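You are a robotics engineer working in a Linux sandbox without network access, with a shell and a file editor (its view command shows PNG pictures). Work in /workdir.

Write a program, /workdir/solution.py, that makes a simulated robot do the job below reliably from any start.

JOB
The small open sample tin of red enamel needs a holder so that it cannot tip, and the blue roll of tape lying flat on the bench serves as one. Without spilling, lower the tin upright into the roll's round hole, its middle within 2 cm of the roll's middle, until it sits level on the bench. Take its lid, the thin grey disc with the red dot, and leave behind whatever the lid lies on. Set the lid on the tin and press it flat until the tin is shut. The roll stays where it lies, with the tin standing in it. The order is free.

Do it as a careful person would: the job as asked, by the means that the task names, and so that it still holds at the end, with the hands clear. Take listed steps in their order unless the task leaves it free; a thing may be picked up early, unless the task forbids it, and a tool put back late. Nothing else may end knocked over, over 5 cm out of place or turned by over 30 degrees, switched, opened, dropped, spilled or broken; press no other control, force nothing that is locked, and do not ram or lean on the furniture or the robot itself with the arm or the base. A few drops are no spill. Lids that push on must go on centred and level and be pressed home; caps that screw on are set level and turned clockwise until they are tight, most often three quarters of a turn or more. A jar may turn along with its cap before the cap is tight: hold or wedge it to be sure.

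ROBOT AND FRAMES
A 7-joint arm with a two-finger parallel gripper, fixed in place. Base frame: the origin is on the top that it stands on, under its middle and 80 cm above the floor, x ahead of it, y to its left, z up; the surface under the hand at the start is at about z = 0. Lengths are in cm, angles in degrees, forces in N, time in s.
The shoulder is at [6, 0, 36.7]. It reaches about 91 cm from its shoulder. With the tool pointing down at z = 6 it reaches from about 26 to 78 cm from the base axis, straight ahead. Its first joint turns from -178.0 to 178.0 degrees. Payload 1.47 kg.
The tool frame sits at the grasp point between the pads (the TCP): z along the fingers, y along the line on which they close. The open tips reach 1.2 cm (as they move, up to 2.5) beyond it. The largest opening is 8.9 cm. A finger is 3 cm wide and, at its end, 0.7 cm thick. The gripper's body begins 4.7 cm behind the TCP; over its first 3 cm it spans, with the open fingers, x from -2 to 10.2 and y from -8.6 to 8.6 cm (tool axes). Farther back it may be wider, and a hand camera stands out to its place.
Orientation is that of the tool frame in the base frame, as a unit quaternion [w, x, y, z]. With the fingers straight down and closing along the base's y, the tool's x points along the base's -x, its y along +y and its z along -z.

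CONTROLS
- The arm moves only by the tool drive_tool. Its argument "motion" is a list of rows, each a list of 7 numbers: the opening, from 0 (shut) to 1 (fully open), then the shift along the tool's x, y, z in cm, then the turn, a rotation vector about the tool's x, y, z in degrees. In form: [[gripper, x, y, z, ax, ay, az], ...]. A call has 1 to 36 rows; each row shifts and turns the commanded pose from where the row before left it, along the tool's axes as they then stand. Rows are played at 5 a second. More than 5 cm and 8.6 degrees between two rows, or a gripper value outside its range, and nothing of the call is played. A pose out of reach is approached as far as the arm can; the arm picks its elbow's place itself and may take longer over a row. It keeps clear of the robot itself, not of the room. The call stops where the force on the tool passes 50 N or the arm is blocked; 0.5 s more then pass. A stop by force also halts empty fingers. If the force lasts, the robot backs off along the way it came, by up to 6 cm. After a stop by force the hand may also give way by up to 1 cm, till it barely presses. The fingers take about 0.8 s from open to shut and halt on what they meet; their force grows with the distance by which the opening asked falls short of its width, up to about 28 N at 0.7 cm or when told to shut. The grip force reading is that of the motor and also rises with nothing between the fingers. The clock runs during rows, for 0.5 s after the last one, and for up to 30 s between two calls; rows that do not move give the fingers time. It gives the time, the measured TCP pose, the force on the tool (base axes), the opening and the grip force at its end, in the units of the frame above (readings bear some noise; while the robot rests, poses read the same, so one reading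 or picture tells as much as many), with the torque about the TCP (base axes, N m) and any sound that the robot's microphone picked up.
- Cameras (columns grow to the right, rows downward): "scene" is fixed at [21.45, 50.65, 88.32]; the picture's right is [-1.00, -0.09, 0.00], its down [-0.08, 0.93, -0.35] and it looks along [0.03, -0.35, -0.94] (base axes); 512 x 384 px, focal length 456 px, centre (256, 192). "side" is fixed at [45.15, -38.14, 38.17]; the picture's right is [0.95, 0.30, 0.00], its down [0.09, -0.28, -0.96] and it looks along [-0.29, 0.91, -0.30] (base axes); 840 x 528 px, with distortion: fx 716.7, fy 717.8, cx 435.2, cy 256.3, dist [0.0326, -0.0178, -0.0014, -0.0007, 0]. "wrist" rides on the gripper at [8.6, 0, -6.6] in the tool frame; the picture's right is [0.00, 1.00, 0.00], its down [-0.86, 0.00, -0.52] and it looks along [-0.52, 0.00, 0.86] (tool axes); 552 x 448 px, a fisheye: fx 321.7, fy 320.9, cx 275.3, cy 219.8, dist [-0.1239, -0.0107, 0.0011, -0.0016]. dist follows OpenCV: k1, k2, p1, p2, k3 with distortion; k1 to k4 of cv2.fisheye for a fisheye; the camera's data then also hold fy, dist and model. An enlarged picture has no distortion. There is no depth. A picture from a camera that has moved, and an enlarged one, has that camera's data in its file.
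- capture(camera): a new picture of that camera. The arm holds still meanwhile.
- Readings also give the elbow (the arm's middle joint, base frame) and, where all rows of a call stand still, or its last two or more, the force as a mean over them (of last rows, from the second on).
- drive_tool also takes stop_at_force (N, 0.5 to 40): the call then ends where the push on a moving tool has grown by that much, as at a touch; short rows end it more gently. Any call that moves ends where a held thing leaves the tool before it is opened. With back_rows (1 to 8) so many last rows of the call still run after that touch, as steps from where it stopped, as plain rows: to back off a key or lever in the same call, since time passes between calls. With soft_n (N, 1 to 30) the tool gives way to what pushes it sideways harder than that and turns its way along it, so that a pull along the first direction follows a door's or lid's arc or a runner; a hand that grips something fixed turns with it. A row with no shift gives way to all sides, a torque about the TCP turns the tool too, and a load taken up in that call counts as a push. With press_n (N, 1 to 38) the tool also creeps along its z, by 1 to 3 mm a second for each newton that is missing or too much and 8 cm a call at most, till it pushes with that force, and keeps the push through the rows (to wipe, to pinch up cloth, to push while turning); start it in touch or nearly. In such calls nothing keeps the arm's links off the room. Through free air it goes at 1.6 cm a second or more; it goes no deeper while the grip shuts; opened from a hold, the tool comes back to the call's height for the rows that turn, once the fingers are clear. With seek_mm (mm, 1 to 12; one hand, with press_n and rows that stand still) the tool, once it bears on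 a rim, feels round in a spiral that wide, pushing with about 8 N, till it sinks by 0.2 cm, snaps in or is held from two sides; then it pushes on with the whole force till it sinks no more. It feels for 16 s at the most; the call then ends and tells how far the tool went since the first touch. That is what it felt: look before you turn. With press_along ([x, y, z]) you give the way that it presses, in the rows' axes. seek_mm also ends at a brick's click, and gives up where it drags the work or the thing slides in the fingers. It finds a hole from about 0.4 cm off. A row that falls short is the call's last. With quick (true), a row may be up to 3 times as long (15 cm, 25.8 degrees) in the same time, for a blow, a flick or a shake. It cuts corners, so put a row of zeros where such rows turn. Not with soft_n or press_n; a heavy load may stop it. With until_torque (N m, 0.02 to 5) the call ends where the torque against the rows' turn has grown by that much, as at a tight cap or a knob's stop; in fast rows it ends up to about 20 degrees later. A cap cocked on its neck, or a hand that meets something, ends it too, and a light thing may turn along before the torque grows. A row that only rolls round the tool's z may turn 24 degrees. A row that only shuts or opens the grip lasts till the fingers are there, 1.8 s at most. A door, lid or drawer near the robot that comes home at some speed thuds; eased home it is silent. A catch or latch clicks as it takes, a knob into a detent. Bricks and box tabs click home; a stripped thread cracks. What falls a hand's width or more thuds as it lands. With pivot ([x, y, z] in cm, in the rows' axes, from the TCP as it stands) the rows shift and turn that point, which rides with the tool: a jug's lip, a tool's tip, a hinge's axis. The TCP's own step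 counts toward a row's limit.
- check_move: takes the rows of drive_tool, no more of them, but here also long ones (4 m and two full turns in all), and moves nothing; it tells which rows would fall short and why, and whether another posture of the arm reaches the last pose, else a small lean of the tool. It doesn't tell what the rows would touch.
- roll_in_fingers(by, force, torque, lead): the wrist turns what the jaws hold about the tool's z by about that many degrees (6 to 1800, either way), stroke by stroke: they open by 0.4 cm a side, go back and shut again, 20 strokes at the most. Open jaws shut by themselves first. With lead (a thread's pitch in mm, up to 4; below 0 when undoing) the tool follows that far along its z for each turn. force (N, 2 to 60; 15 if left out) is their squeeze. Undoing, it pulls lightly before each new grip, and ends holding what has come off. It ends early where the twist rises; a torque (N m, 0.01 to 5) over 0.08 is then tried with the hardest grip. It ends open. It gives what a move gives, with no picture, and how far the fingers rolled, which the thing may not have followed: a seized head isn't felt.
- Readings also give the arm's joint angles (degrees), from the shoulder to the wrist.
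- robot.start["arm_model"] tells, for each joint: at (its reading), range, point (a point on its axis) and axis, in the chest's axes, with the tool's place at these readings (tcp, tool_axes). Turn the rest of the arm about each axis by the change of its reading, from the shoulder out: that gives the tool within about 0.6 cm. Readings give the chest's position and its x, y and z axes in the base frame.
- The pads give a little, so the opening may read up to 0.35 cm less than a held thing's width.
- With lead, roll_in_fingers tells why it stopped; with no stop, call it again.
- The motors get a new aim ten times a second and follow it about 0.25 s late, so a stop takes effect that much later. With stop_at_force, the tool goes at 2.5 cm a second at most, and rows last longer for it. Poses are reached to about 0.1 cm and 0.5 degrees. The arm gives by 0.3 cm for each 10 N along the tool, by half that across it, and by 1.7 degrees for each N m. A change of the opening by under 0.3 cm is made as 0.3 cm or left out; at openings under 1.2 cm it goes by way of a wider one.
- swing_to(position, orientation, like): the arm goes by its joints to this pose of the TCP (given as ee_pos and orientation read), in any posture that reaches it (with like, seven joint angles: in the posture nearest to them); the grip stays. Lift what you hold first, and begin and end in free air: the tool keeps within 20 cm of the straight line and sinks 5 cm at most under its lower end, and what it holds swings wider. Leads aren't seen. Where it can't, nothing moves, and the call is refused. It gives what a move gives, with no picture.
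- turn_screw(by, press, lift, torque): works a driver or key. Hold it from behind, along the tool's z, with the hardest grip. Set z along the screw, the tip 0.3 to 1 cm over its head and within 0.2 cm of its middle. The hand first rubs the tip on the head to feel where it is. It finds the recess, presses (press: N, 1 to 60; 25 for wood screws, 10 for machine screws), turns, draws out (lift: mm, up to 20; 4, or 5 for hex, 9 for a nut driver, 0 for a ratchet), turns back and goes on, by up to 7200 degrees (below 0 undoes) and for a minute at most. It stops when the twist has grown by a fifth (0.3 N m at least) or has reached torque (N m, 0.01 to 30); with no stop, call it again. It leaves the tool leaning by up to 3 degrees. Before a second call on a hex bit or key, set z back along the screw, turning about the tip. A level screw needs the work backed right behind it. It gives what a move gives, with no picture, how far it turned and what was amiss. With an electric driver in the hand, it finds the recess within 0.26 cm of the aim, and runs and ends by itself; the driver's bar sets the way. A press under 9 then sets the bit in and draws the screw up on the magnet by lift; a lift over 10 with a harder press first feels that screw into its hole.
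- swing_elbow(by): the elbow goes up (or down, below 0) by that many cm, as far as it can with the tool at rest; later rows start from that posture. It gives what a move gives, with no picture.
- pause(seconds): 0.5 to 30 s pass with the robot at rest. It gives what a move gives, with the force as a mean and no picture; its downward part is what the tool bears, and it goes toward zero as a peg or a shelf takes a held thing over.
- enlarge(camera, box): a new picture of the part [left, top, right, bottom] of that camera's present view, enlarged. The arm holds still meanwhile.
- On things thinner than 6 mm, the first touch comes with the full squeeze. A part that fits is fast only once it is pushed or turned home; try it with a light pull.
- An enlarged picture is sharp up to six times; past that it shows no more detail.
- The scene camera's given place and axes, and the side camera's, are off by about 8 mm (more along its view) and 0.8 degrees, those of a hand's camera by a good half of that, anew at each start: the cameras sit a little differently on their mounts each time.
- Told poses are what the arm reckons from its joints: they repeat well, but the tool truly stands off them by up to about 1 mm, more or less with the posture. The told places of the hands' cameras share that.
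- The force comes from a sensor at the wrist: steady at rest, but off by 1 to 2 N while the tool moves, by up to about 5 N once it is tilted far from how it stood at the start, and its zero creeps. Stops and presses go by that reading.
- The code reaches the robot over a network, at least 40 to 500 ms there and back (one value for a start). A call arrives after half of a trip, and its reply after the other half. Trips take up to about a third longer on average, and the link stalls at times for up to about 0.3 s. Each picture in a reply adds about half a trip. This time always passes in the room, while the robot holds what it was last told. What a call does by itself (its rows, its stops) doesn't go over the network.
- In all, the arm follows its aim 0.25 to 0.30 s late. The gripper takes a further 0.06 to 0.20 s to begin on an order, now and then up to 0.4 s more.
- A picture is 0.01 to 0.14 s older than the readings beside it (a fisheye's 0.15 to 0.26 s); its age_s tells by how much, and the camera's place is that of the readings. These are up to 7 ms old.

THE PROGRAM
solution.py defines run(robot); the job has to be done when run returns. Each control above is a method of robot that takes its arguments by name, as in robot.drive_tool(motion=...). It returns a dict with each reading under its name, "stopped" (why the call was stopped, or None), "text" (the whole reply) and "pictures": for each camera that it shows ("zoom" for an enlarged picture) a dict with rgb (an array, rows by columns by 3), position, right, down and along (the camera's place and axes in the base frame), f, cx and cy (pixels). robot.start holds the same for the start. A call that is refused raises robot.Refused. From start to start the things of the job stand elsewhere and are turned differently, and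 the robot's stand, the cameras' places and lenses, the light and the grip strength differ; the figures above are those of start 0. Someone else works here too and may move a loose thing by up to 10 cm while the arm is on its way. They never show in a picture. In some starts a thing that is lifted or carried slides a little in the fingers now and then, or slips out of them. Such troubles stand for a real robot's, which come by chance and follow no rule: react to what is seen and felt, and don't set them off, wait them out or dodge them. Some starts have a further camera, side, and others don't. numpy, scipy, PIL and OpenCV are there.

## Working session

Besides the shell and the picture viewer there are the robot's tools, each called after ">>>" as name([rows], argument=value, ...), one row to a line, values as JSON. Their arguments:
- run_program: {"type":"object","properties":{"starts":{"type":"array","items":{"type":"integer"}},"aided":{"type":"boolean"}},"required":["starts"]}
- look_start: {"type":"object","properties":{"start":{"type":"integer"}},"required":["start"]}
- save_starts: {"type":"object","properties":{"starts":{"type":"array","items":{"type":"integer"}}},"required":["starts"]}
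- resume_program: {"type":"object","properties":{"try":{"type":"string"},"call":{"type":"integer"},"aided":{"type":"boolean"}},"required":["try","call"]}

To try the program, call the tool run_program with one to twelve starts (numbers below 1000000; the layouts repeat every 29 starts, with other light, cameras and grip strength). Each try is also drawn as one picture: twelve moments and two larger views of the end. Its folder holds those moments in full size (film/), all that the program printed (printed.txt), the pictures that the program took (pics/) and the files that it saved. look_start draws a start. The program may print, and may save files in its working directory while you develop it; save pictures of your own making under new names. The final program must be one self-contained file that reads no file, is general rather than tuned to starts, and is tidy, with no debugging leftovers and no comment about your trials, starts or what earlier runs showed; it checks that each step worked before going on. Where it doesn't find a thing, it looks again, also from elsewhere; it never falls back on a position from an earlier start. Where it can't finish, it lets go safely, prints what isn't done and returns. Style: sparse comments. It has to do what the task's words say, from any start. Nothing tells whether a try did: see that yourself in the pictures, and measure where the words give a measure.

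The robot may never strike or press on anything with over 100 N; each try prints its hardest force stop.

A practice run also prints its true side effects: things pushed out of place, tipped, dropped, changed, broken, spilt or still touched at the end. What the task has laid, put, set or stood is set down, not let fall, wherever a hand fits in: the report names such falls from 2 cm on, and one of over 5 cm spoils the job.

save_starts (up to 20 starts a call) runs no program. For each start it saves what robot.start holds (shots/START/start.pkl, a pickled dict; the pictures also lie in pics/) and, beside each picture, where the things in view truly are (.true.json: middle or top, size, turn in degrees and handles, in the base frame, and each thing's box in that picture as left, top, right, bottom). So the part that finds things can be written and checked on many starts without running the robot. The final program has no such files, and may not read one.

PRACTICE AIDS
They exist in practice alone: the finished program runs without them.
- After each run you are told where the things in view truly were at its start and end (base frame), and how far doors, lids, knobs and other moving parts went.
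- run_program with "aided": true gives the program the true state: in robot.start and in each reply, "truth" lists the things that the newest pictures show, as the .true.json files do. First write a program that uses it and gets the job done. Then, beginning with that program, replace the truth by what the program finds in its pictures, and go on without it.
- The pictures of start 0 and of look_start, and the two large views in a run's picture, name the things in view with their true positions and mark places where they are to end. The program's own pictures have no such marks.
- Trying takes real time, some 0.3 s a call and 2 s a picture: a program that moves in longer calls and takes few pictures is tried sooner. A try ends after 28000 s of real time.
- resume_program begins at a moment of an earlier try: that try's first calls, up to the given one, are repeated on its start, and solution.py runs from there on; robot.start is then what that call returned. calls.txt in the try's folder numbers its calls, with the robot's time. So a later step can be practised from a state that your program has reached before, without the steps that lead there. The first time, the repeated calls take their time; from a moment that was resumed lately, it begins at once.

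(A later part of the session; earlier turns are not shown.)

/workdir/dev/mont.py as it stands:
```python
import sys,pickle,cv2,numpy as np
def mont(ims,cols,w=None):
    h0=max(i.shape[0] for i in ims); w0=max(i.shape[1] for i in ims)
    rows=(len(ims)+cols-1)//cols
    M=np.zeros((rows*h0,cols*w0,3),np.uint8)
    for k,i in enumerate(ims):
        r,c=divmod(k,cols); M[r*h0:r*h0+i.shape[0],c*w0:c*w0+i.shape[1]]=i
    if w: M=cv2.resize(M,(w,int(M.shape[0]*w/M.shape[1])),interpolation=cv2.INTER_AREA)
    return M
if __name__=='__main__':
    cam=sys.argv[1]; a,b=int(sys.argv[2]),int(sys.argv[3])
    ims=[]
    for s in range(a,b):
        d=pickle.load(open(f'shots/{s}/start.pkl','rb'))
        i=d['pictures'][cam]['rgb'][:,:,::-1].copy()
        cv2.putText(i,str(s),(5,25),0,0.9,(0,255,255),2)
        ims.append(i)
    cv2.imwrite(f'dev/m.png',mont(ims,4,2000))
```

View /workdir/dev/m1.png

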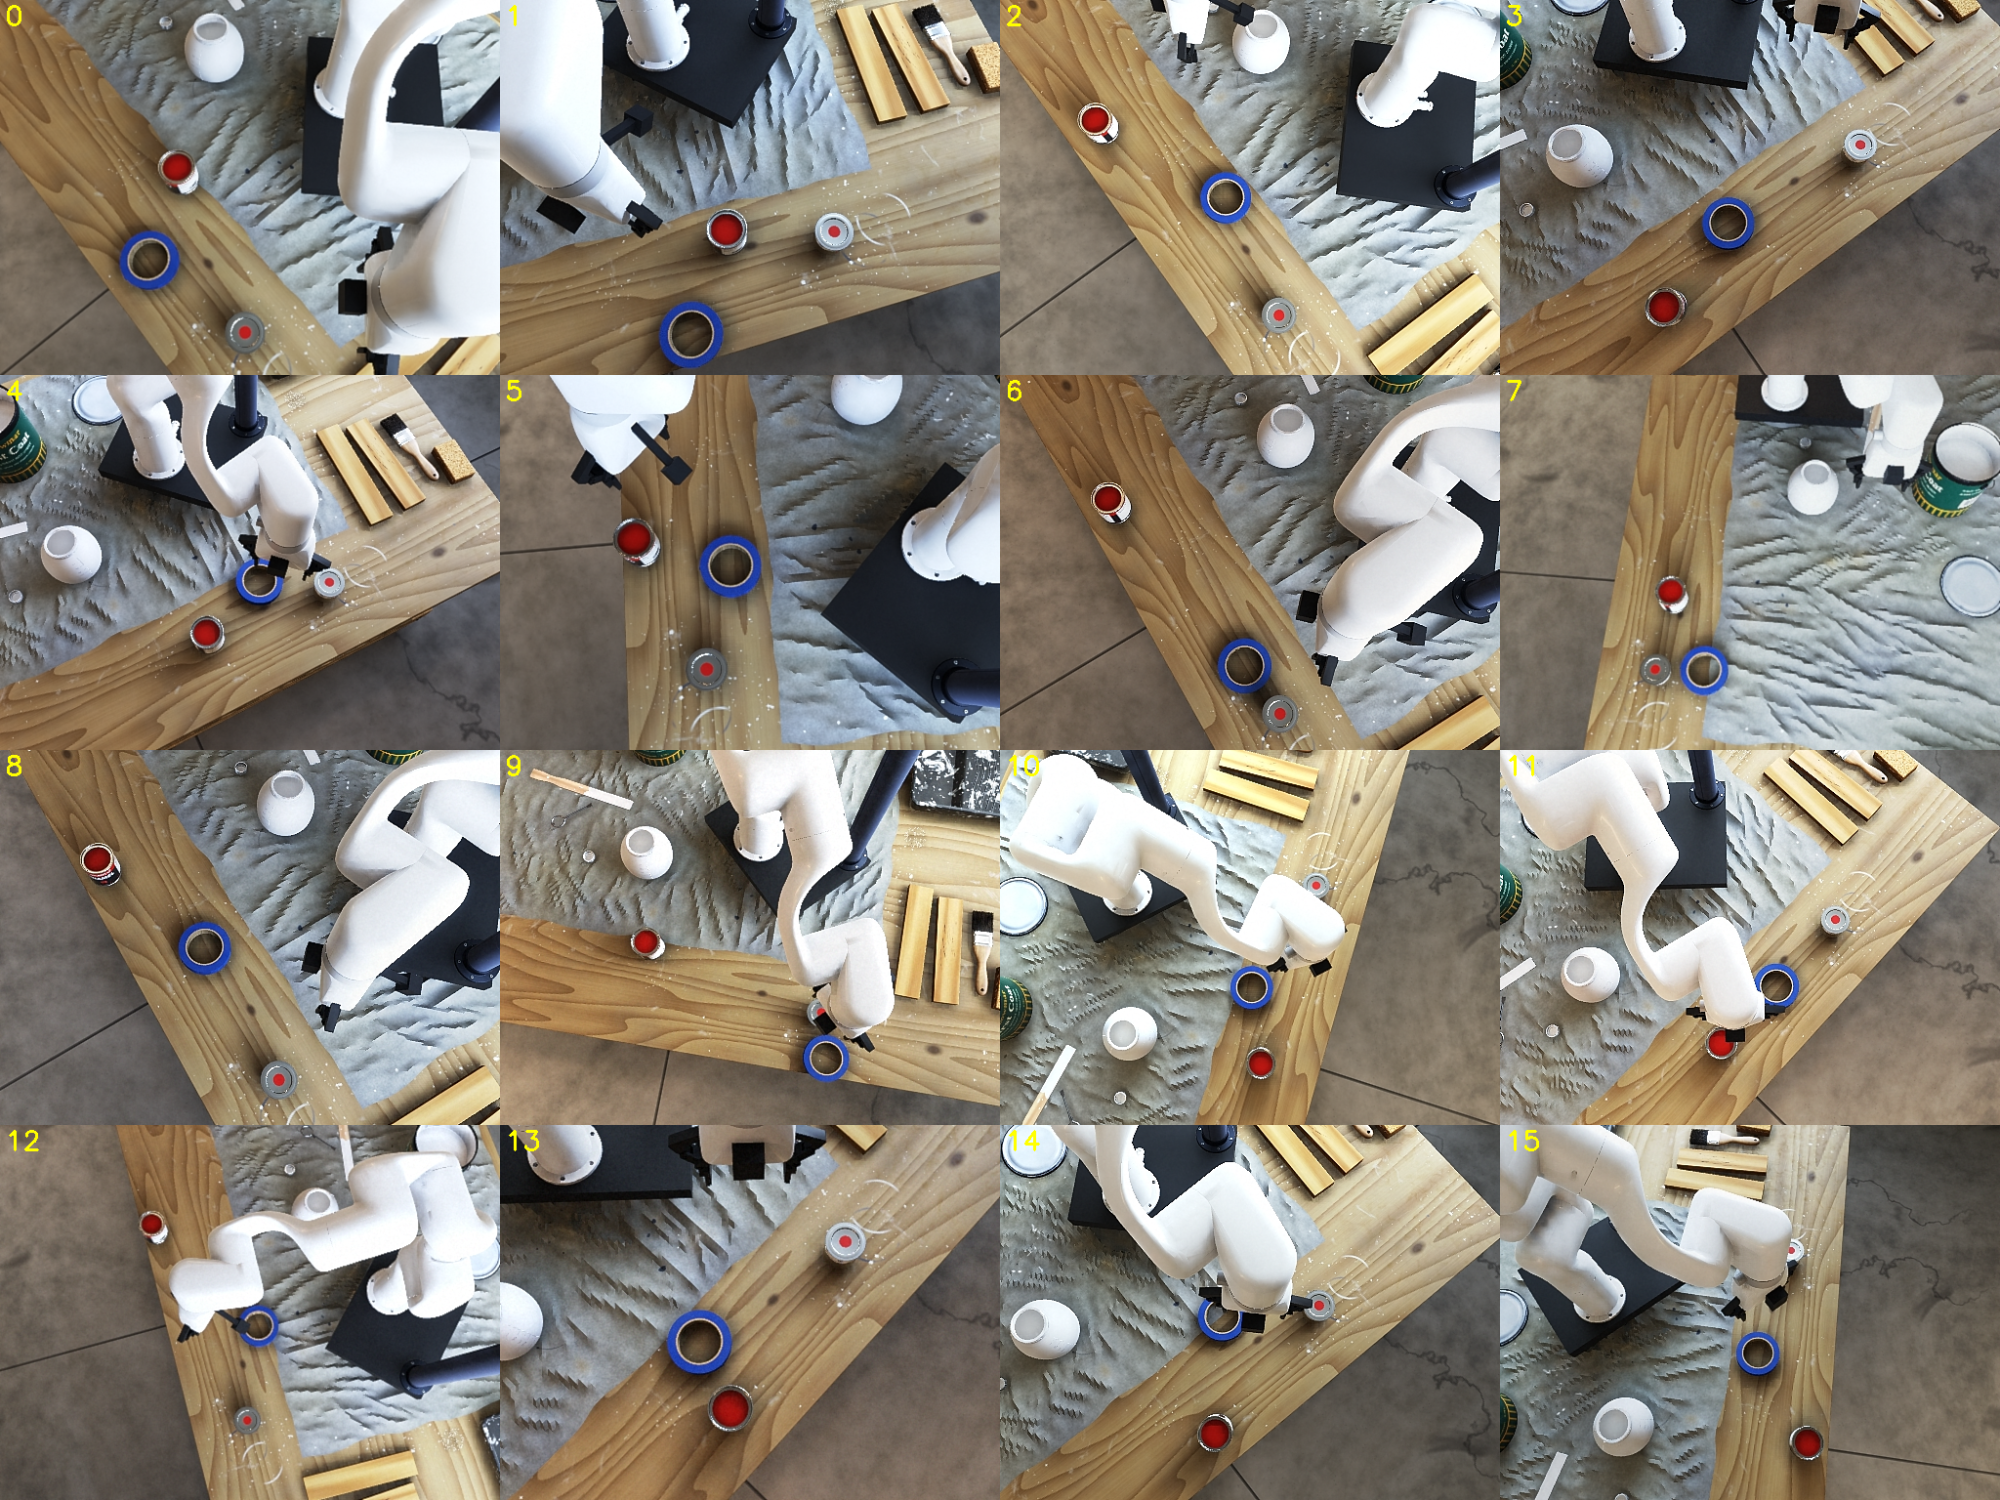

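View /workdir/dev/m2.png

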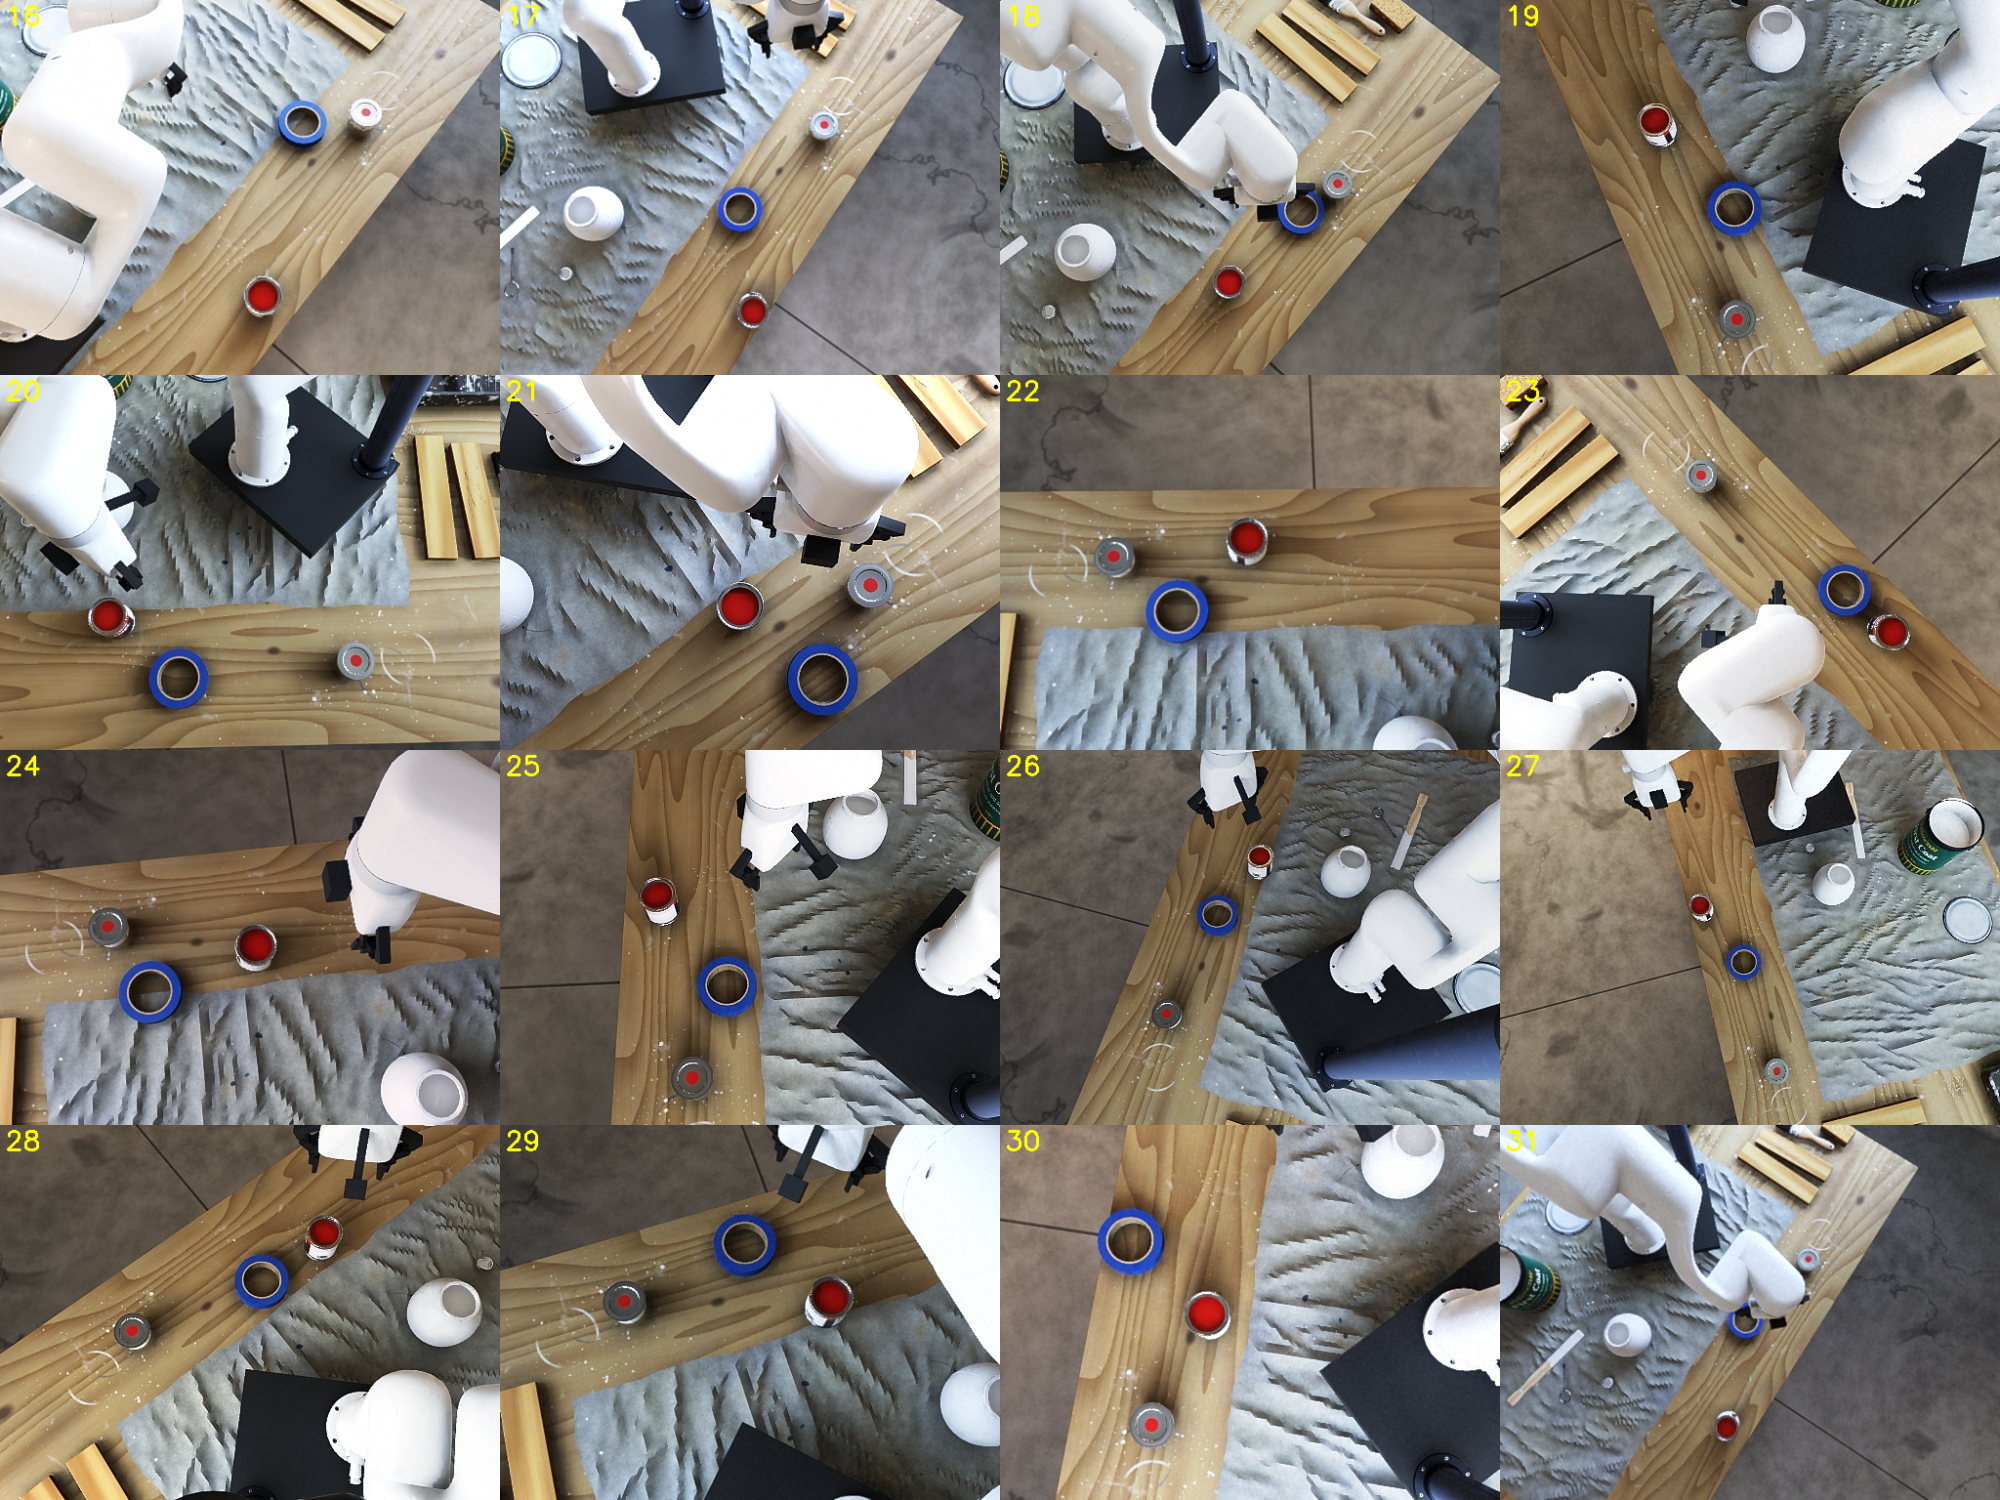

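```bash
cd /workdir; python3 dev/mont.py side 0 16; cp dev/m.png dev/m1.png;python3 dev/mont.py wrist 0 16; cp dev/m.png dev/m2.png; python3 - <<'E'
import json,glob,pickle
for s in range(40):
    th={}
    for f in glob.glob(f'shots/{s}/pics/*.true.json'):
        for t in json.load(open(f))['things']:
            th.setdefault(t['name'],t)
    print(s,[ (n,th[n]['centre']) if n in th else None for n in ('small enamel tin','masking tape','lid')])
E
cat shots/7/pics/000_scene.true.json
```

```text
0 [('small enamel tin', [38.7, 17.7, 3.6]), None, ('lid', [22.6, 48.1, 6.4])]
1 [('small enamel tin', [31.8, 30.7, 3.6]), ('masking tape', [50.7, 34.0, 1.3]), ('lid', [22.6, 48.1, 6.4])]
2 [('small enamel tin', [67.7, 12.6, 3.6]), ('masking tape', [37.2, 24.7, 1.3]), None]
3 [('small enamel tin', [62.9, 13.3, 3.6]), ('masking tape', [43.5, 22.4, 1.3]), ('lid', [22.6, 48.1, 6.4])]
4 [('small enamel tin', [42.6, 25.3, 3.6]), ('masking tape', [25.9, 32.3, 1.3]), ('lid', [22.6, 48.1, 6.4])]
5 [('small enamel tin', [47.4, 32.2, 3.6]), ('masking tape', [31.9, 24.3, 1.3]), ('lid', [22.6, 41.0, 6.4])]
6 [('small enamel tin', [69.1, 12.7, 3.6]), ('masking tape', [31.6, 40.5, 1.3]), ('lid', [22.6, 48.1, 6.4])]
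7 [('small enamel tin', [64.2, -24.0, 3.6]), None, None]
8 [('small enamel tin', [71.3, 12.3, 3.6]), ('masking tape', [44.0, 24.9, 1.3]), ('lid', [22.6, 48.1, 6.4])]
9 [('small enamel tin', [44.2, 4.9, 3.6]), ('masking tape', [24.3, 54.2, 1.3]), ('lid', [19.1, 44.5, 6.4])]
10 [('small enamel tin', [59.8, 10.3, 3.6]), ('masking tape', [41.8, 17.2, 1.3]), ('lid', [26.2, 44.5, 6.4])]
11 [('small enamel tin', [51.7, 19.6, 3.6]), ('masking tape', [38.1, 33.2, 1.3]), ('lid', [22.6, 48.1, 6.4])]
12 [('small enamel tin', [72.4, 14.3, 3.6]), ('masking tape', [32.6, 24.1, 1.3]), ('lid', [22.6, 48.1, 6.4])]
13 [('small enamel tin', [50.6, 27.4, 3.6]), ('masking tape', [38.7, 22.1, 1.3]), ('lid', [22.6, 48.1, 6.4])]
14 [('small enamel tin', [56.1, 24.7, 3.6]), ('masking tape', [30.3, 23.0, 1.3]), ('lid', [26.2, 44.5, 6.4])]
15 [('small enamel tin', [63.4, 19.9, 3.6]), ('masking tape', [39.1, 24.3, 1.3]), ('lid', [22.6, 48.1, 6.4])]
16 [('small enamel tin', [36.6, -32.9, 3.6]), ('masking tape', [73.9, -14.5, 1.3]), None]
17 [('small enamel tin', [67.6, 18.8, 3.6]), ('masking tape', [43.0, 19.9, 1.3]), ('lid', [26.2, 44.5, 6.4])]
18 [('small enamel tin', [43.8, 21.0, 3.6]), ('masking tape', [27.9, 39.3, 1.3]), ('lid', [22.6, 48.1, 6.4])]
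19 [('small enamel tin', [52.4, 1.2, 3.6]), None, None]
20 [('small enamel tin', [49.2, 1.2, 3.6]), ('masking tape', [48.0, 18.7, 1.3]), None]
21 [('small enamel tin', [29.3, 28.5, 3.6]), ('masking tape', [38.3, 43.4, 1.3]), ('lid', [22.6, 48.1, 6.4])]
22 [('small enamel tin', [59.4, -28.1, 3.6]), None, None]
23 [('small enamel tin', [63.7, 15.3, 3.6]), ('masking tape', [54.8, 24.1, 1.3]), ('lid', [22.6, 48.1, 6.4])]
24 [('small enamel tin', [57.1, -18.6, 3.6]), None, None]
25 [('small enamel tin', [55.9, 24.5, 3.6]), ('masking tape', [34.2, 27.9, 1.3]), ('lid', [26.2, 44.5, 6.4])]
26 [('small enamel tin', [46.2, 3.3, 3.6]), ('masking tape', [38.2, 21.4, 1.3]), None]
27 [('small enamel tin', [28.7, -35.1, 3.6]), None, None]
28 [('small enamel tin', [44.3, 9.3, 3.6]), ('masking tape', [34.0, 21.0, 1.3]), None]
29 [('small enamel tin', [38.7, 17.7, 3.6]), ('masking tape', [42.6, 35.8, 1.3]), ('lid', [22.6, 48.1, 6.4])]
30 [('small enamel tin', [31.8, 30.7, 3.6]), ('masking tape', [50.7, 34.0, 1.3]), None]
31 [('small enamel tin', [67.7, 12.6, 3.6]), ('masking tape', [37.2, 24.7, 1.3]), ('lid', [22.6, 48.1, 6.4])]
32 [('small enamel tin', [62.9, 13.3, 3.6]), ('masking tape', [43.5, 22.4, 1.3]), ('lid', [22.6, 48.1, 6.4])]
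33 [('small enamel tin', [42.6, 25.3, 3.6]), ('masking tape', [25.9, 32.3, 1.3]), ('lid', [22.6, 48.1, 6.4])]
34 [('small enamel tin', [47.4, 32.2, 3.6]), ('masking tape', [31.9, 24.3, 1.3]), None]
35 [('small enamel tin', [69.1, 12.7, 3.6]), ('masking tape', [31.6, 40.5, 1.3]), ('lid', [22.6, 48.1, 6.4])]
36 [('small enamel tin', [64.2, -24.0, 3.6]), None, None]
37 [('small enamel tin', [71.3, 12.3, 3.6]), ('masking tape', [44.0, 24.9, 1.3]), ('lid', [22.6, 48.1, 6.4])]
38 [('small enamel tin', [44.2, 4.9, 3.6]), ('masking tape', [24.3, 54.2, 1.3]), ('lid', [19.1, 44.5, 6.4])]
39 [('small enamel tin', [59.8, 10.3, 3.6]), ('masking tape', [41.8, 17.2, 1.3]), ('lid', [26.2, 44.5, 6.4])]
{"time_s": 0.0, "things": [{"name": "small enamel tin", "centre": [64.2, -24.0, 3.6], "size": [7.2, 7.2, 7.1], "yaw": -101.0, "tilt": 0, "foot_top_z": [0.0, 7.1], "box": [159, 206, 194, 244]}, {"name": "paint bench", "centre": [35.0, 15.0, -40.0], "size": [200.0, 110.0, 80.0], "yaw": 0.0, "tilt": 0, "foot_top_z": [-80.0, 0.0], "box": [86, 0, 320, 384]}, {"name": "spray cup", "centre": [31.9, 9.3, 6.0], "size": [13.1, 13.1, 11.9], "yaw": 0.0, "tilt": 0, "foot_top_z": [0.0, 12.0], "box": [294, 87, 347, 143]}, {"name": "dust sheet", "centre": [35.0, 27.5, 0.0], "corners": [[97.0, 67.5, 0.0], [-27.0, 67.5, 0.0], [-27.0, -12.5, 0.0], [97.0, -12.5, 0.0]], "top_z": 0.0, "own_corners": [[-27.0, -12.5, 0.0], [97.0, -12.5, 0.0], [97.0, 67.5, 0.0], [-27.0, 67.5, 0.0]], "lies_open": 1.0, "box": [207, 0, 512, 384]}, {"name": "primer can", "centre": [27.3, 45.3, 9.4], "size": [16.7, 16.4, 18.8], "yaw": 0.0, "tilt": 0, "foot_top_z": [0.0, 18.8], "box": [422, 48, 512, 146]}, {"name": "water bottle cap", "centre": [15.6, 7.0, 0.6], "size": [3.0, 3.0, 1.0], "yaw": 0.0, "tilt": 180, "foot_top_z": [0.1, 1.1],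 "box": [307, 64, 318, 76]}, {"name": "primer can lid", "centre": [54.7, 51.5, 0.5], "size": [16.8, 16.8, 0.9], "yaw": 25.0, "tilt": 180, "foot_top_z": [0.1, 1.0], "box": [450, 185, 512, 249]}]}
```

View /workdir/dev/m1.png

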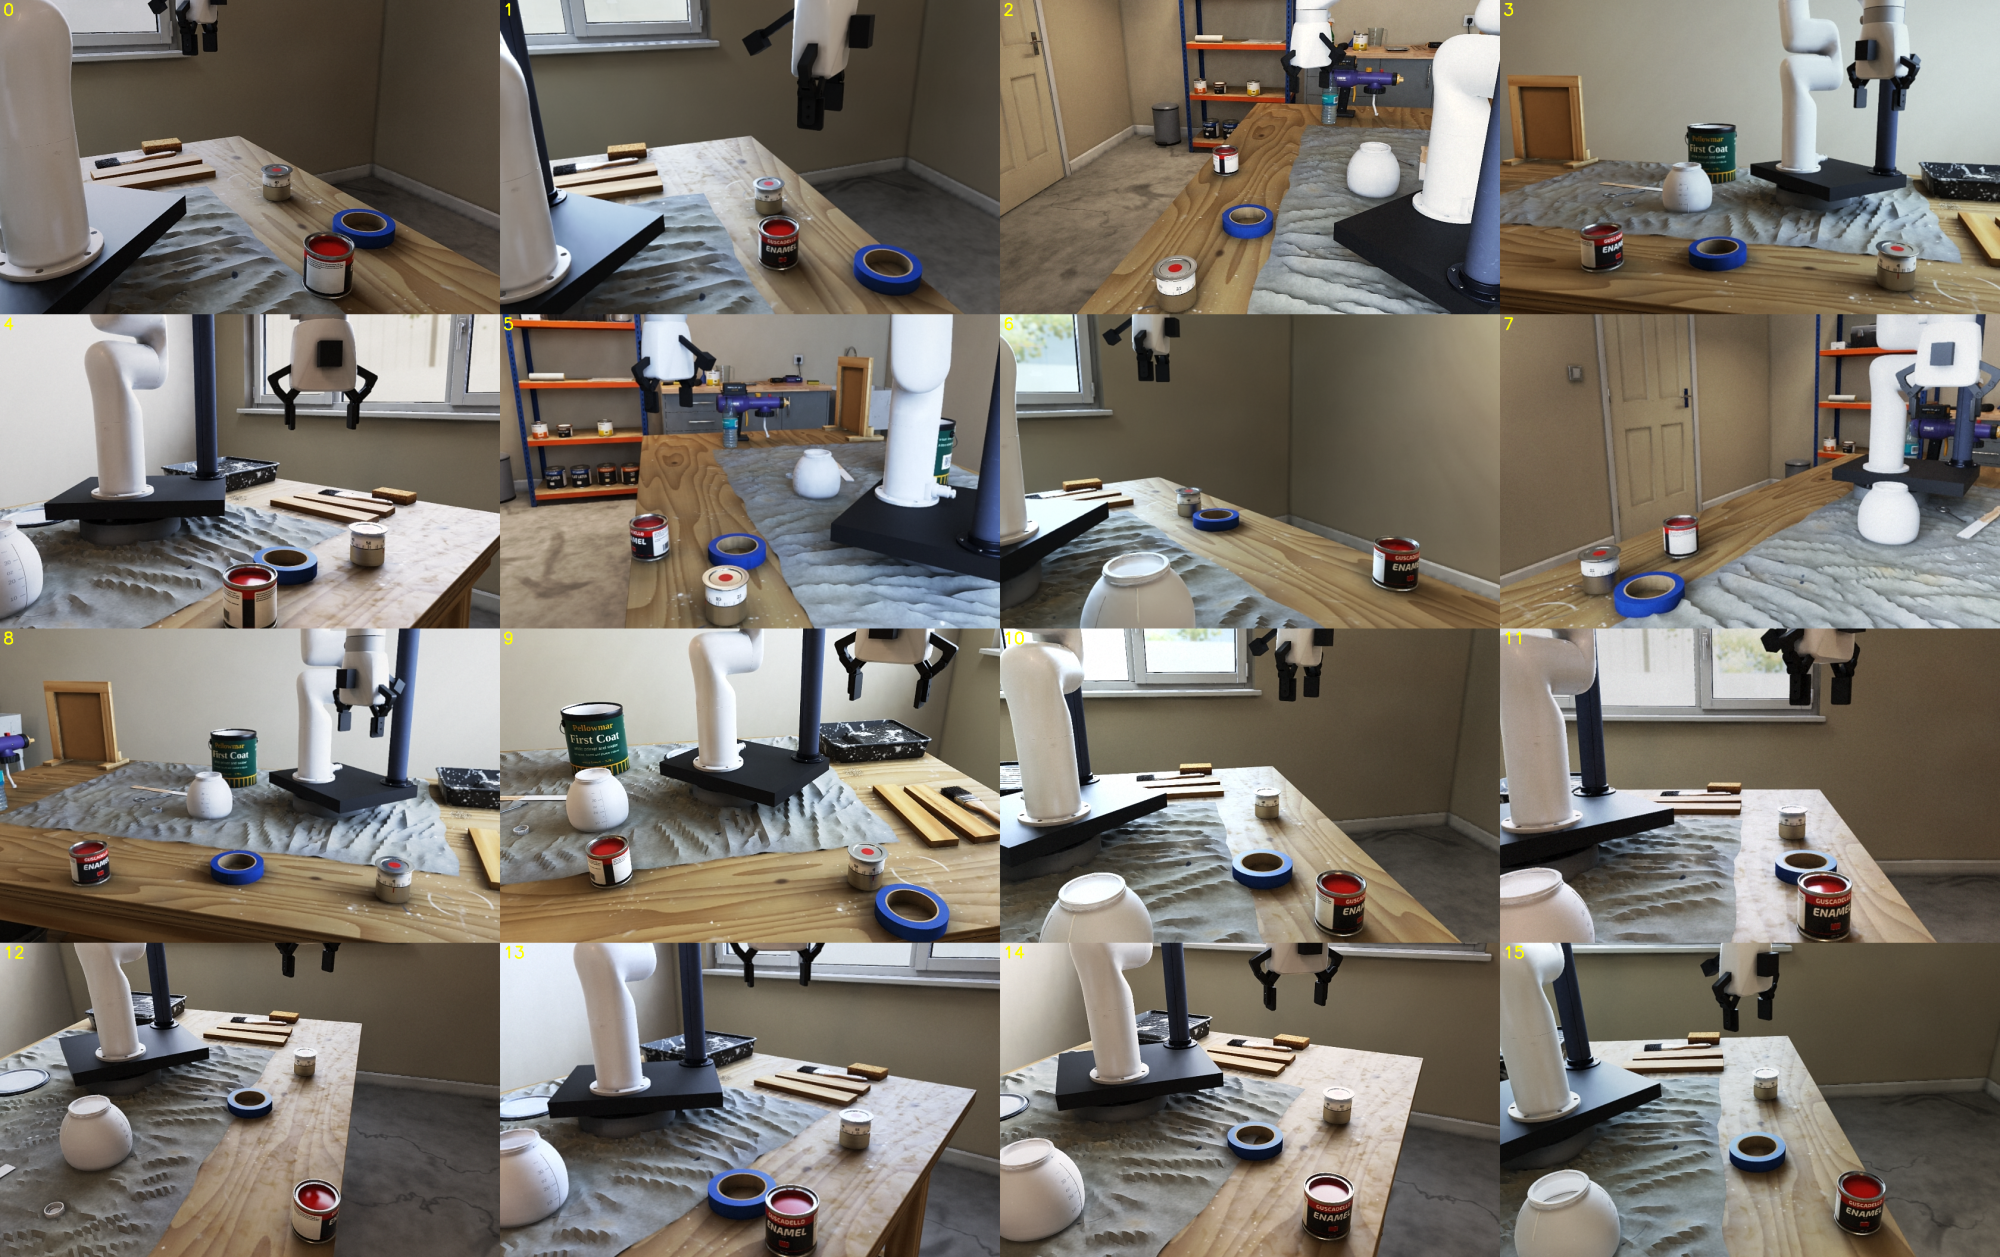

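View /workdir/dev/m2.png

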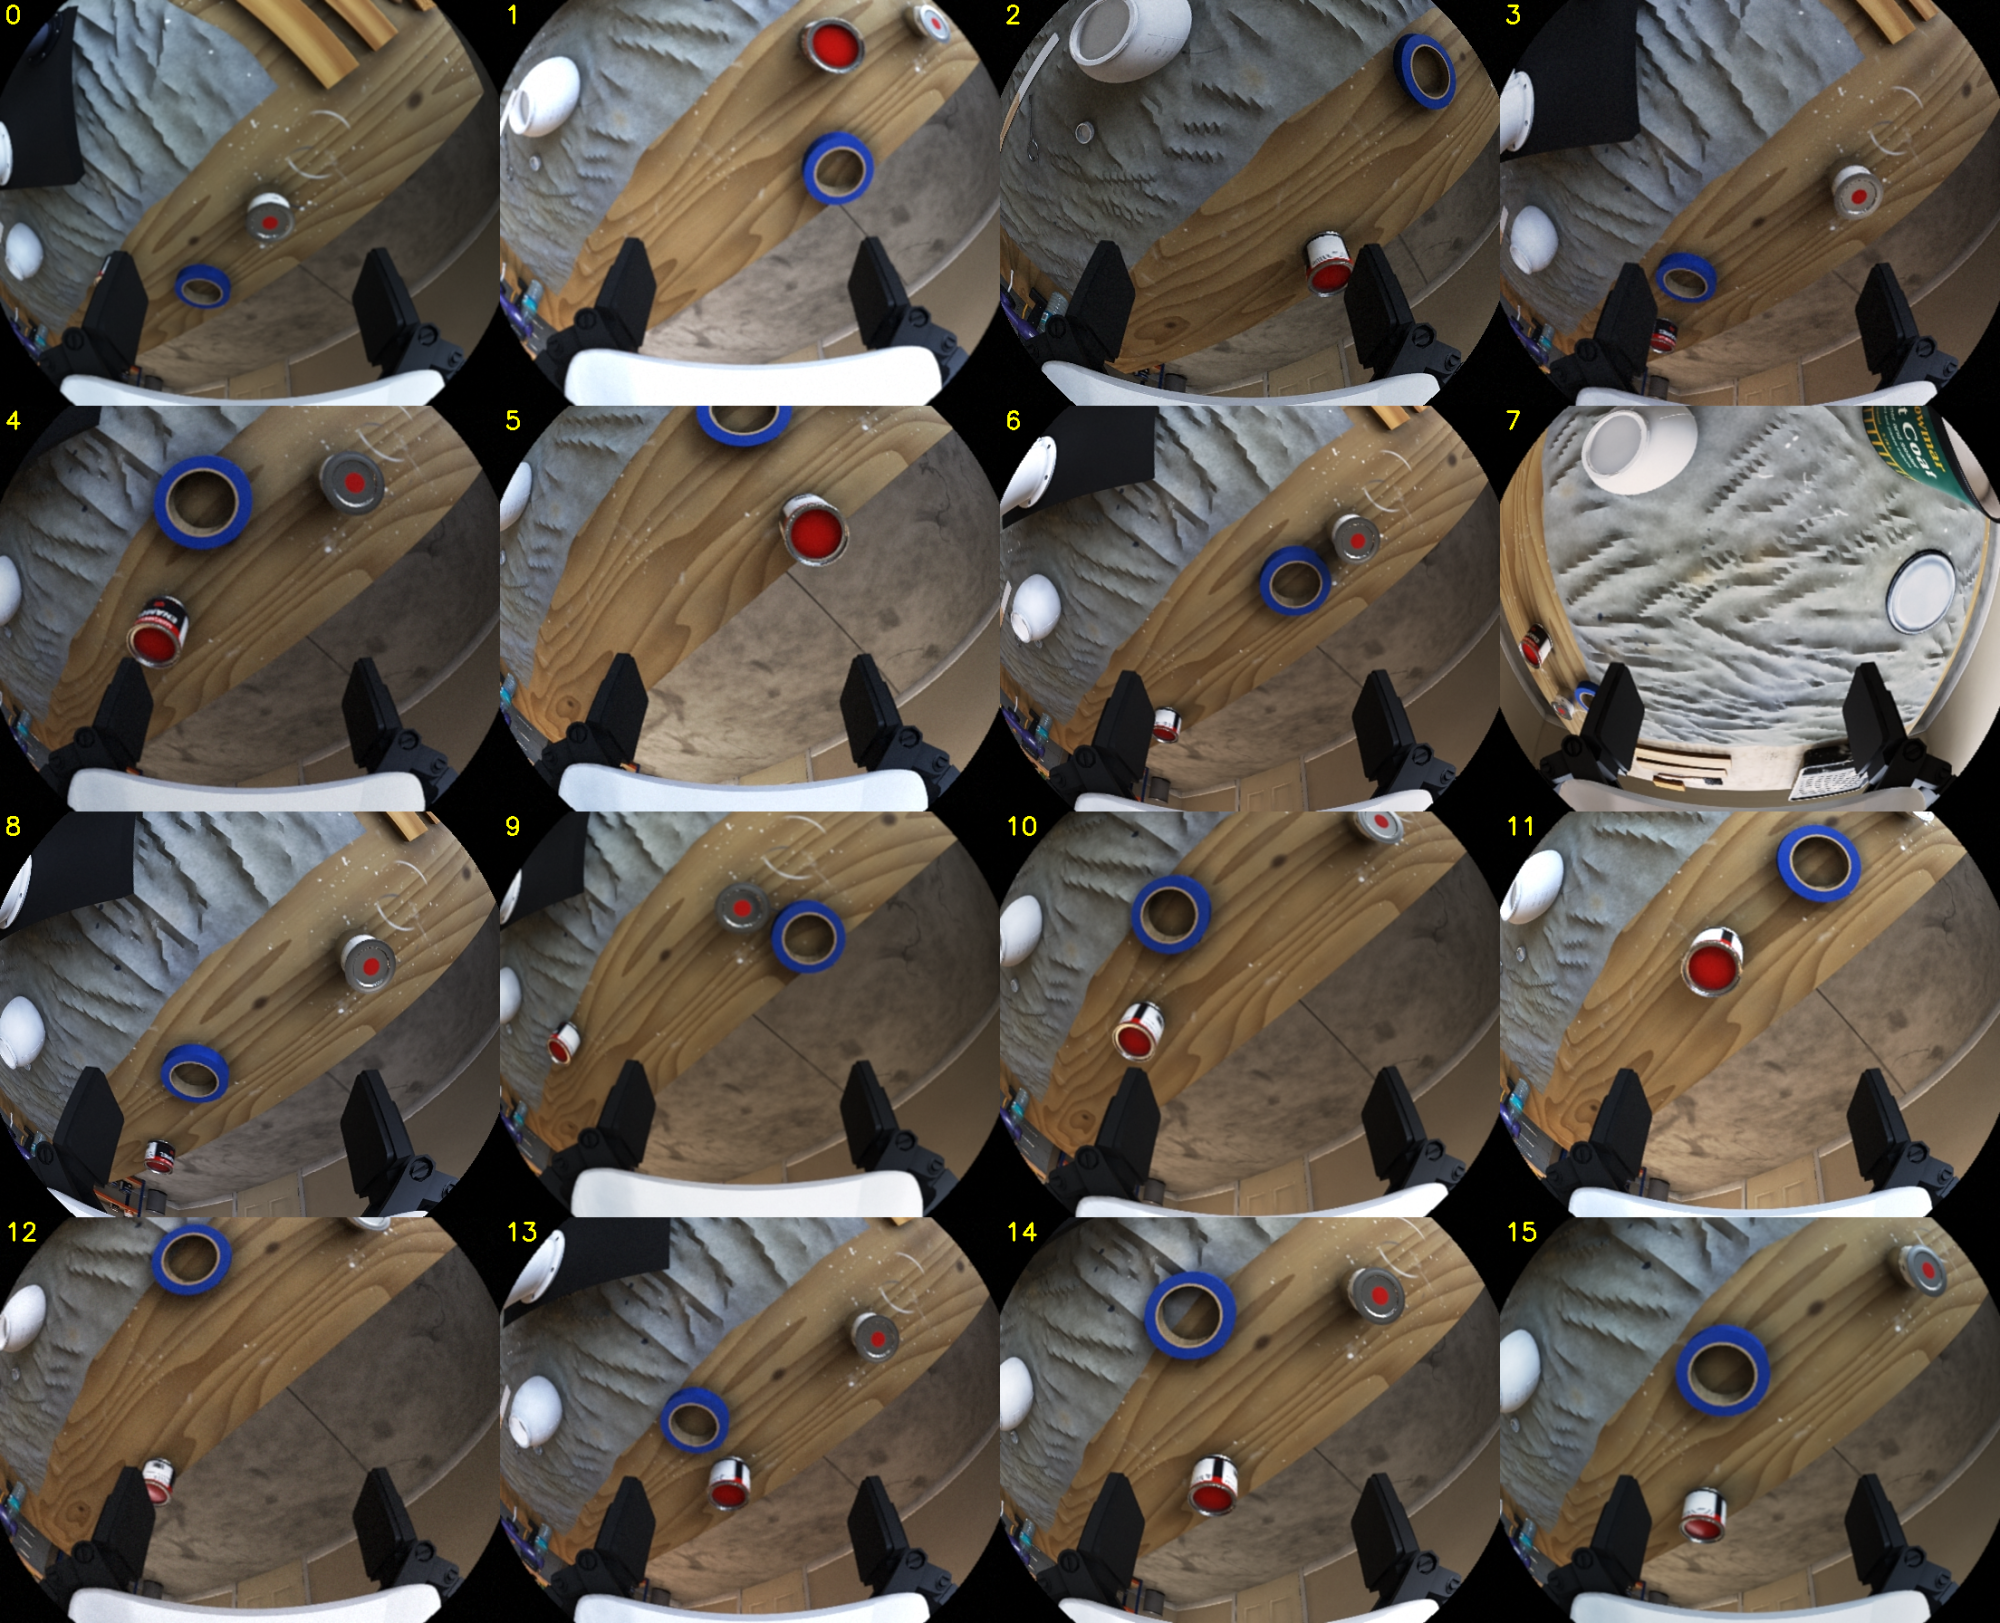

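```bash
cd /workdir; cat > dev/lay.py <<'E'
import pickle,cv2,numpy as np
def hit(p,u,v,z):
    d=p['right']*(u-p['cx'])/p['f']+p['down']*(v-p['cy'])/p['f']+p['along']
    return p['position']+d*(z-p['position'][2])/d[2]
for s in range(29):
    d=pickle.load(open(f'shots/{s}/start.pkl','rb'))
    p=d['pictures']['scene']; im=p['rgb'].astype(float)
    R,G,B=im[...,0],im[...,1],im[...,2]
    out=[]
    m=((B>1.6*R)&(B>1.4*G)&(B>70)).astype(np.uint8)
    n,l,st,c=cv2.connectedComponentsWithStats(m)
    k=1+np.argmax(st[1:,4]); q=hit(p,*c[k],2.0); out.append(('roll',q[:2].round(1),round(np.hypot(q[0]-6,q[1]),1)))
    m=((R>2*G)&(R>1.8*B)&(R>80)).astype(np.uint8)
    n,l,st,c=cv2.connectedComponentsWithStats(m)
    for k in 1+np.argsort(-st[1:,4])[:2]:
        q=hit(p,*c[k],6.5); out.append((st[k,4],q[:2].round(1),round(np.hypot(q[0]-6,q[1]),1)))
    w=d['pictures']['wrist']
    print(s,' '.join(f'{a} {b} r={c}' for a,b,c in out),'| j',d['joint angles'],'| cam',(w['position']-d['ee_pos']).round(1),w['along'].round(2),w['f'], d['chest position'], d['gripper_width'])
E
python3 dev/lay.py
```

```text
0 roll [42.3 35. ] r=50.5 609 [39.1 16.7] r=37.0 129 [22.7 46.8] r=49.7 | j [82.9, -3.5, 5.7, 120.7, 0.4, 62.7, -91.6] | cam [-8.7  0.   6.6] [ 0.52  0.   -0.86] 321.7 [-0.0, -0.02, 36.69] 8.87
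1 roll [50.  33.6] r=55.3 713 [31.1 30. ] r=39.2 98 [21.7 47.4] r=50.0 | j [56.3, -11.8, -24.5, 129.9, -5.5, 61.0, -145.0] | cam [-8.8  0.   6.6] [ 0.52  0.   -0.86] 321.7 [0.01, -0.01, 36.7] 8.88
2 roll [39.8 24.5] r=41.7 523 [70.1 12.2] r=65.3 97 [25.2 47.3] r=51.0 | j [81.0, -36.4, -73.1, 133.5, -39.0, 64.6, -149.2] | cam [-8.7 -0.1  6.6] [ 0.52  0.   -0.85] 321.7 [-0.0, 0.01, 36.7] 8.89
3 roll [43.1 22.9] r=43.6 614 [62.6 13.7] r=58.3 71 [22.3 48.9] r=51.5 | j [70.8, -21.2, 6.3, 142.0, 2.7, 59.0, -104.8] | cam [-8.6  0.1  6.7] [ 0.52  0.   -0.86] 321.7 [0.01, -0.01, 36.69] 8.88
4 roll [25.1 31.2] r=36.6 497 [40.7 24.6] r=42.5 57 [20.3 47.6] r=49.7 | j [51.4, -0.9, 6.8, 128.8, 0.1, 52.1, -121.9] | cam [-8.6  0.   6.7] [ 0.52  0.   -0.86] 321.7 [-0.01, 0.01, 36.7] 8.87
5 roll [31.4 26.2] r=36.5 684 [46.8 33.9] r=53.0 142 [22.4 42.4] r=45.4 | j [11.6, 4.6, 19.6, 117.9, -1.8, 57.8, -147.9] | cam [-8.6 -0.1  6.7] [ 0.52 -0.   -0.86] 321.7 [0.01, -0.02, 36.7] 8.89
6 roll [31.9 41.9] r=49.2 430 [68.7 13.9] r=64.2 113 [23.  49.4] r=52.2 | j [59.6, -21.2, 6.8, 133.4, 2.5, 67.7, -115.3] | cam [-8.6 -0.1  6.7] [ 0.52  0.   -0.85] 321.7 [-0.0, -0.0, 36.7] 8.88
7 roll [ 80.9 -13. ] r=76.1 456 [ 63.3 -22.9] r=61.7 76 [ 82.2 -24. ] r=79.9 | j [26.4, -5.1, 3.4, 128.4, 0.2, 56.7, -150.3] | cam [-8.6  0.1  6.7] [ 0.52 -0.   -0.86] 321.7 [-0.0, -0.0, 36.71] 8.88
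8 roll [45.1 23.4] r=45.6 416 [73.2 10.3] r=68.0 108 [23.7 46.5] r=49.7 | j [61.2, -20.9, 6.7, 142.4, 2.7, 58.4, -114.1] | cam [-8.7 -0.1  6.7] [ 0.52 -0.   -0.86] 321.7 [0.0, 0.01, 36.69] 8.88
9 roll [24.1 54. ] r=57.0 415 [43.5  5.1] r=37.8 43 [18.8 44.1] r=45.9 | j [64.0, 1.1, 7.4, 112.1, -0.1, 66.9, -108.6] | cam [-8.6  0.   6.7] [ 0.52 -0.   -0.86] 321.7 [0.01, -0.02, 36.71] 8.89
10 roll [42.6 17.5] r=40.5 442 [60.5 10.7] r=55.5 49 [26.9 44.9] r=49.6 | j [31.2, -0.4, 6.7, 117.2, 0.1, 63.3, -142.1] | cam [-8.6 -0.1  6.7] [ 0.51  0.   -0.86] 321.7 [-0.02, 0.0, 36.72] 8.88
11 roll [37.  34.1] r=46.1 453 [51.4 19.5] r=49.4 56 [22.3 48.2] r=50.9 | j [21.7, 1.6, 8.8, 116.4, -0.3, 62.0, -149.4] | cam [-8.7 -0.   6.6] [ 0.52  0.   -0.86] 321.7 [0.01, 0.01, 36.71] 8.87
12 roll [-18.4   9.6] r=26.2 309 [74.1 13.7] r=69.5 57 [24.7 47.3] r=50.8 | j [35.2, 2.7, 6.9, 110.1, -0.3, 67.2, -137.8] | cam [-8.7 -0.1  6.7] [ 0.52  0.   -0.86] 321.7 [0.0, 0.01, 36.69] 8.89
13 roll [36.6 21.7] r=37.6 959 [48.8 27. ] r=50.6 106 [20.4 48.2] r=50.3 | j [54.0, -23.1, 6.8, 137.5, 2.9, 65.5, -120.9] | cam [-8.7  0.1  6.6] [ 0.52 -0.   -0.86] 321.7 [-0.01, 0.01, 36.69] 8.89
14 roll [33.3 20.6] r=34.2 556 [57.3 23.5] r=56.5 76 [27.  43.5] r=48.3 | j [42.7, -11.2, 5.9, 134.4, 1.4, 56.8, -132.4] | cam [-8.6  0.   6.7] [ 0.52 -0.   -0.86] 321.7 [-0.01, 0.0, 36.7] 8.87
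15 roll [38.7 23.4] r=40.2 474 [62.6 18.8] r=59.6 25 [22.8 47.1] r=50.0 | j [38.0, -10.0, 5.2, 137.7, 1.2, 52.3, -137.6] | cam [-8.6 -0.   6.7] [ 0.52 -0.   -0.86] 321.7 [-0.0, -0.0, 36.7] 8.88
16 roll [ 72.6 -14.6] r=68.2 727 [ 36.3 -32.9] r=44.7 | j [-67.0, 40.0, 86.2, 119.9, -45.0, 65.2, -139.3] | cam [-8.7 -0.1  6.7] [ 0.52  0.   -0.86] 321.7 [0.02, -0.01, 36.69] 8.87
17 roll [43.5 19.2] r=42.1 524 [67.7 18.3] r=64.4 39 [26.3 43.7] r=48.2 | j [66.3, -19.2, 5.7, 137.4, 2.1, 61.8, -109.3] | cam [-8.7  0.1  6.6] [ 0.52  0.   -0.86] 321.7 [-0.0, 0.01, 36.7] 8.88
18 roll [29.9 39.1] r=45.9 513 [44.4 20.7] r=43.6 61 [23.2 47.5] r=50.5 | j [42.7, -19.4, 7.7, 134.1, 2.6, 65.1, -131.3] | cam [-8.7 -0.1  6.6] [ 0.52  0.   -0.85] 321.7 [0.0, 0.02, 36.7] 8.88
19 roll [29.  13.1] r=26.4 460 [50.8  1.1] r=44.8 118 [21.4 33.9] r=37.2 | j [-40.8, -4.9, 5.2, 135.0, 0.6, 50.0, 144.1] | cam [-8.7 -0.   6.7] [ 0.52  0.   -0.86] 321.7 [-0.01, 0.01, 36.7] 8.89
20 roll [48.4 18.6] r=46.3 668 [49.7  0.8] r=43.7 105 [22.6 40.7] r=44.0 | j [77.9, -44.7, -60.3, 136.6, -39.5, 73.9, -140.5] | cam [-8.6  0.   6.6] [ 0.52  0.   -0.86] 321.7 [-0.0, -0.0, 36.69] 8.88
21 roll [38.2 44.2] r=54.6 983 [29.4 28.8] r=37.1 158 [22.1 48.8] r=51.4 | j [61.2, -11.3, 7.0, 137.6, 1.7, 53.7, -112.8] | cam [-8.7 -0.   6.7] [ 0.52 -0.   -0.86] 321.7 [-0.02, 0.01, 36.69] 8.88
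22 roll [ 72.5 -15.8] r=68.4 749 [ 59.6 -28.5] r=60.7 121 [ 83.6 -25.2] r=81.6 | j [69.6, -13.7, -45.6, 139.3, -12.6, 51.1, -147.2] | cam [-8.6  0.   6.7] [ 0.52 -0.   -0.86] 321.7 [0.0, 0.01, 36.71] 8.88
23 roll [55.2 23.8] r=54.6 597 [64.3 14.8] r=60.2 77 [23.4 48.4] r=51.4 | j [73.3, -28.9, -45.2, 142.1, -23.1, 61.1, -136.5] | cam [-8.6 -0.   6.7] [ 0.52 -0.   -0.85] 321.7 [0.0, 0.0, 36.7] 8.88
24 roll [ 76.3 -13.2] r=71.5 699 [ 56.2 -18.7] r=53.6 123 [ 82.2 -25.1] r=80.2 | j [-58.3, -12.0, 34.0, 126.4, 7.4, 63.8, 151.8] | cam [-8.6 -0.1  6.7] [ 0.52  0.   -0.86] 321.7 [0.02, -0.01, 36.71] 8.88
25 roll [32.6 28.3] r=38.9 523 [54.6 24.6] r=54.5 154 [25.2 44.6] r=48.5 | j [67.0, -27.2, -43.4, 149.7, -23.3, 53.0, -138.9] | cam [-8.6 -0.1  6.6] [ 0.52  0.   -0.85] 321.7 [-0.01, 0.0, 36.71] 8.88
26 roll [-20.2  -4.4] r=26.6 216 [46.   4.5] r=40.3 74 [18.8 45.5] r=47.3 | j [93.9, -34.5, -66.0, 128.6, -33.2, 70.5, -135.3] | cam [-8.7  0.1  6.7] [ 0.52 -0.   -0.86] 321.7 [0.0, -0.01, 36.7] 8.89
27 roll [ 50.7 -28. ] r=52.7 211 [ 29.5 -37.1] r=43.9 45 [ 84.5 -26.8] r=83.0 | j [-92.9, -15.8, 4.6, 143.2, 1.6, 52.5, 90.7] | cam [-8.6 -0.   6.7] [ 0.52 -0.   -0.86] 321.7 [0.0, 0.01, 36.7] 8.88
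28 roll [33.4 21.1] r=34.6 528 [44.1  9.6] r=39.3 107 [19.  44.1] r=46.0 | j [88.4, -44.4, -58.2, 131.1, -37.3, 78.9, -132.4] | cam [-8.6  0.   6.6] [ 0.52 -0.   -0.86] 321.7 [-0.0, 0.0, 36.7] 8.88
```

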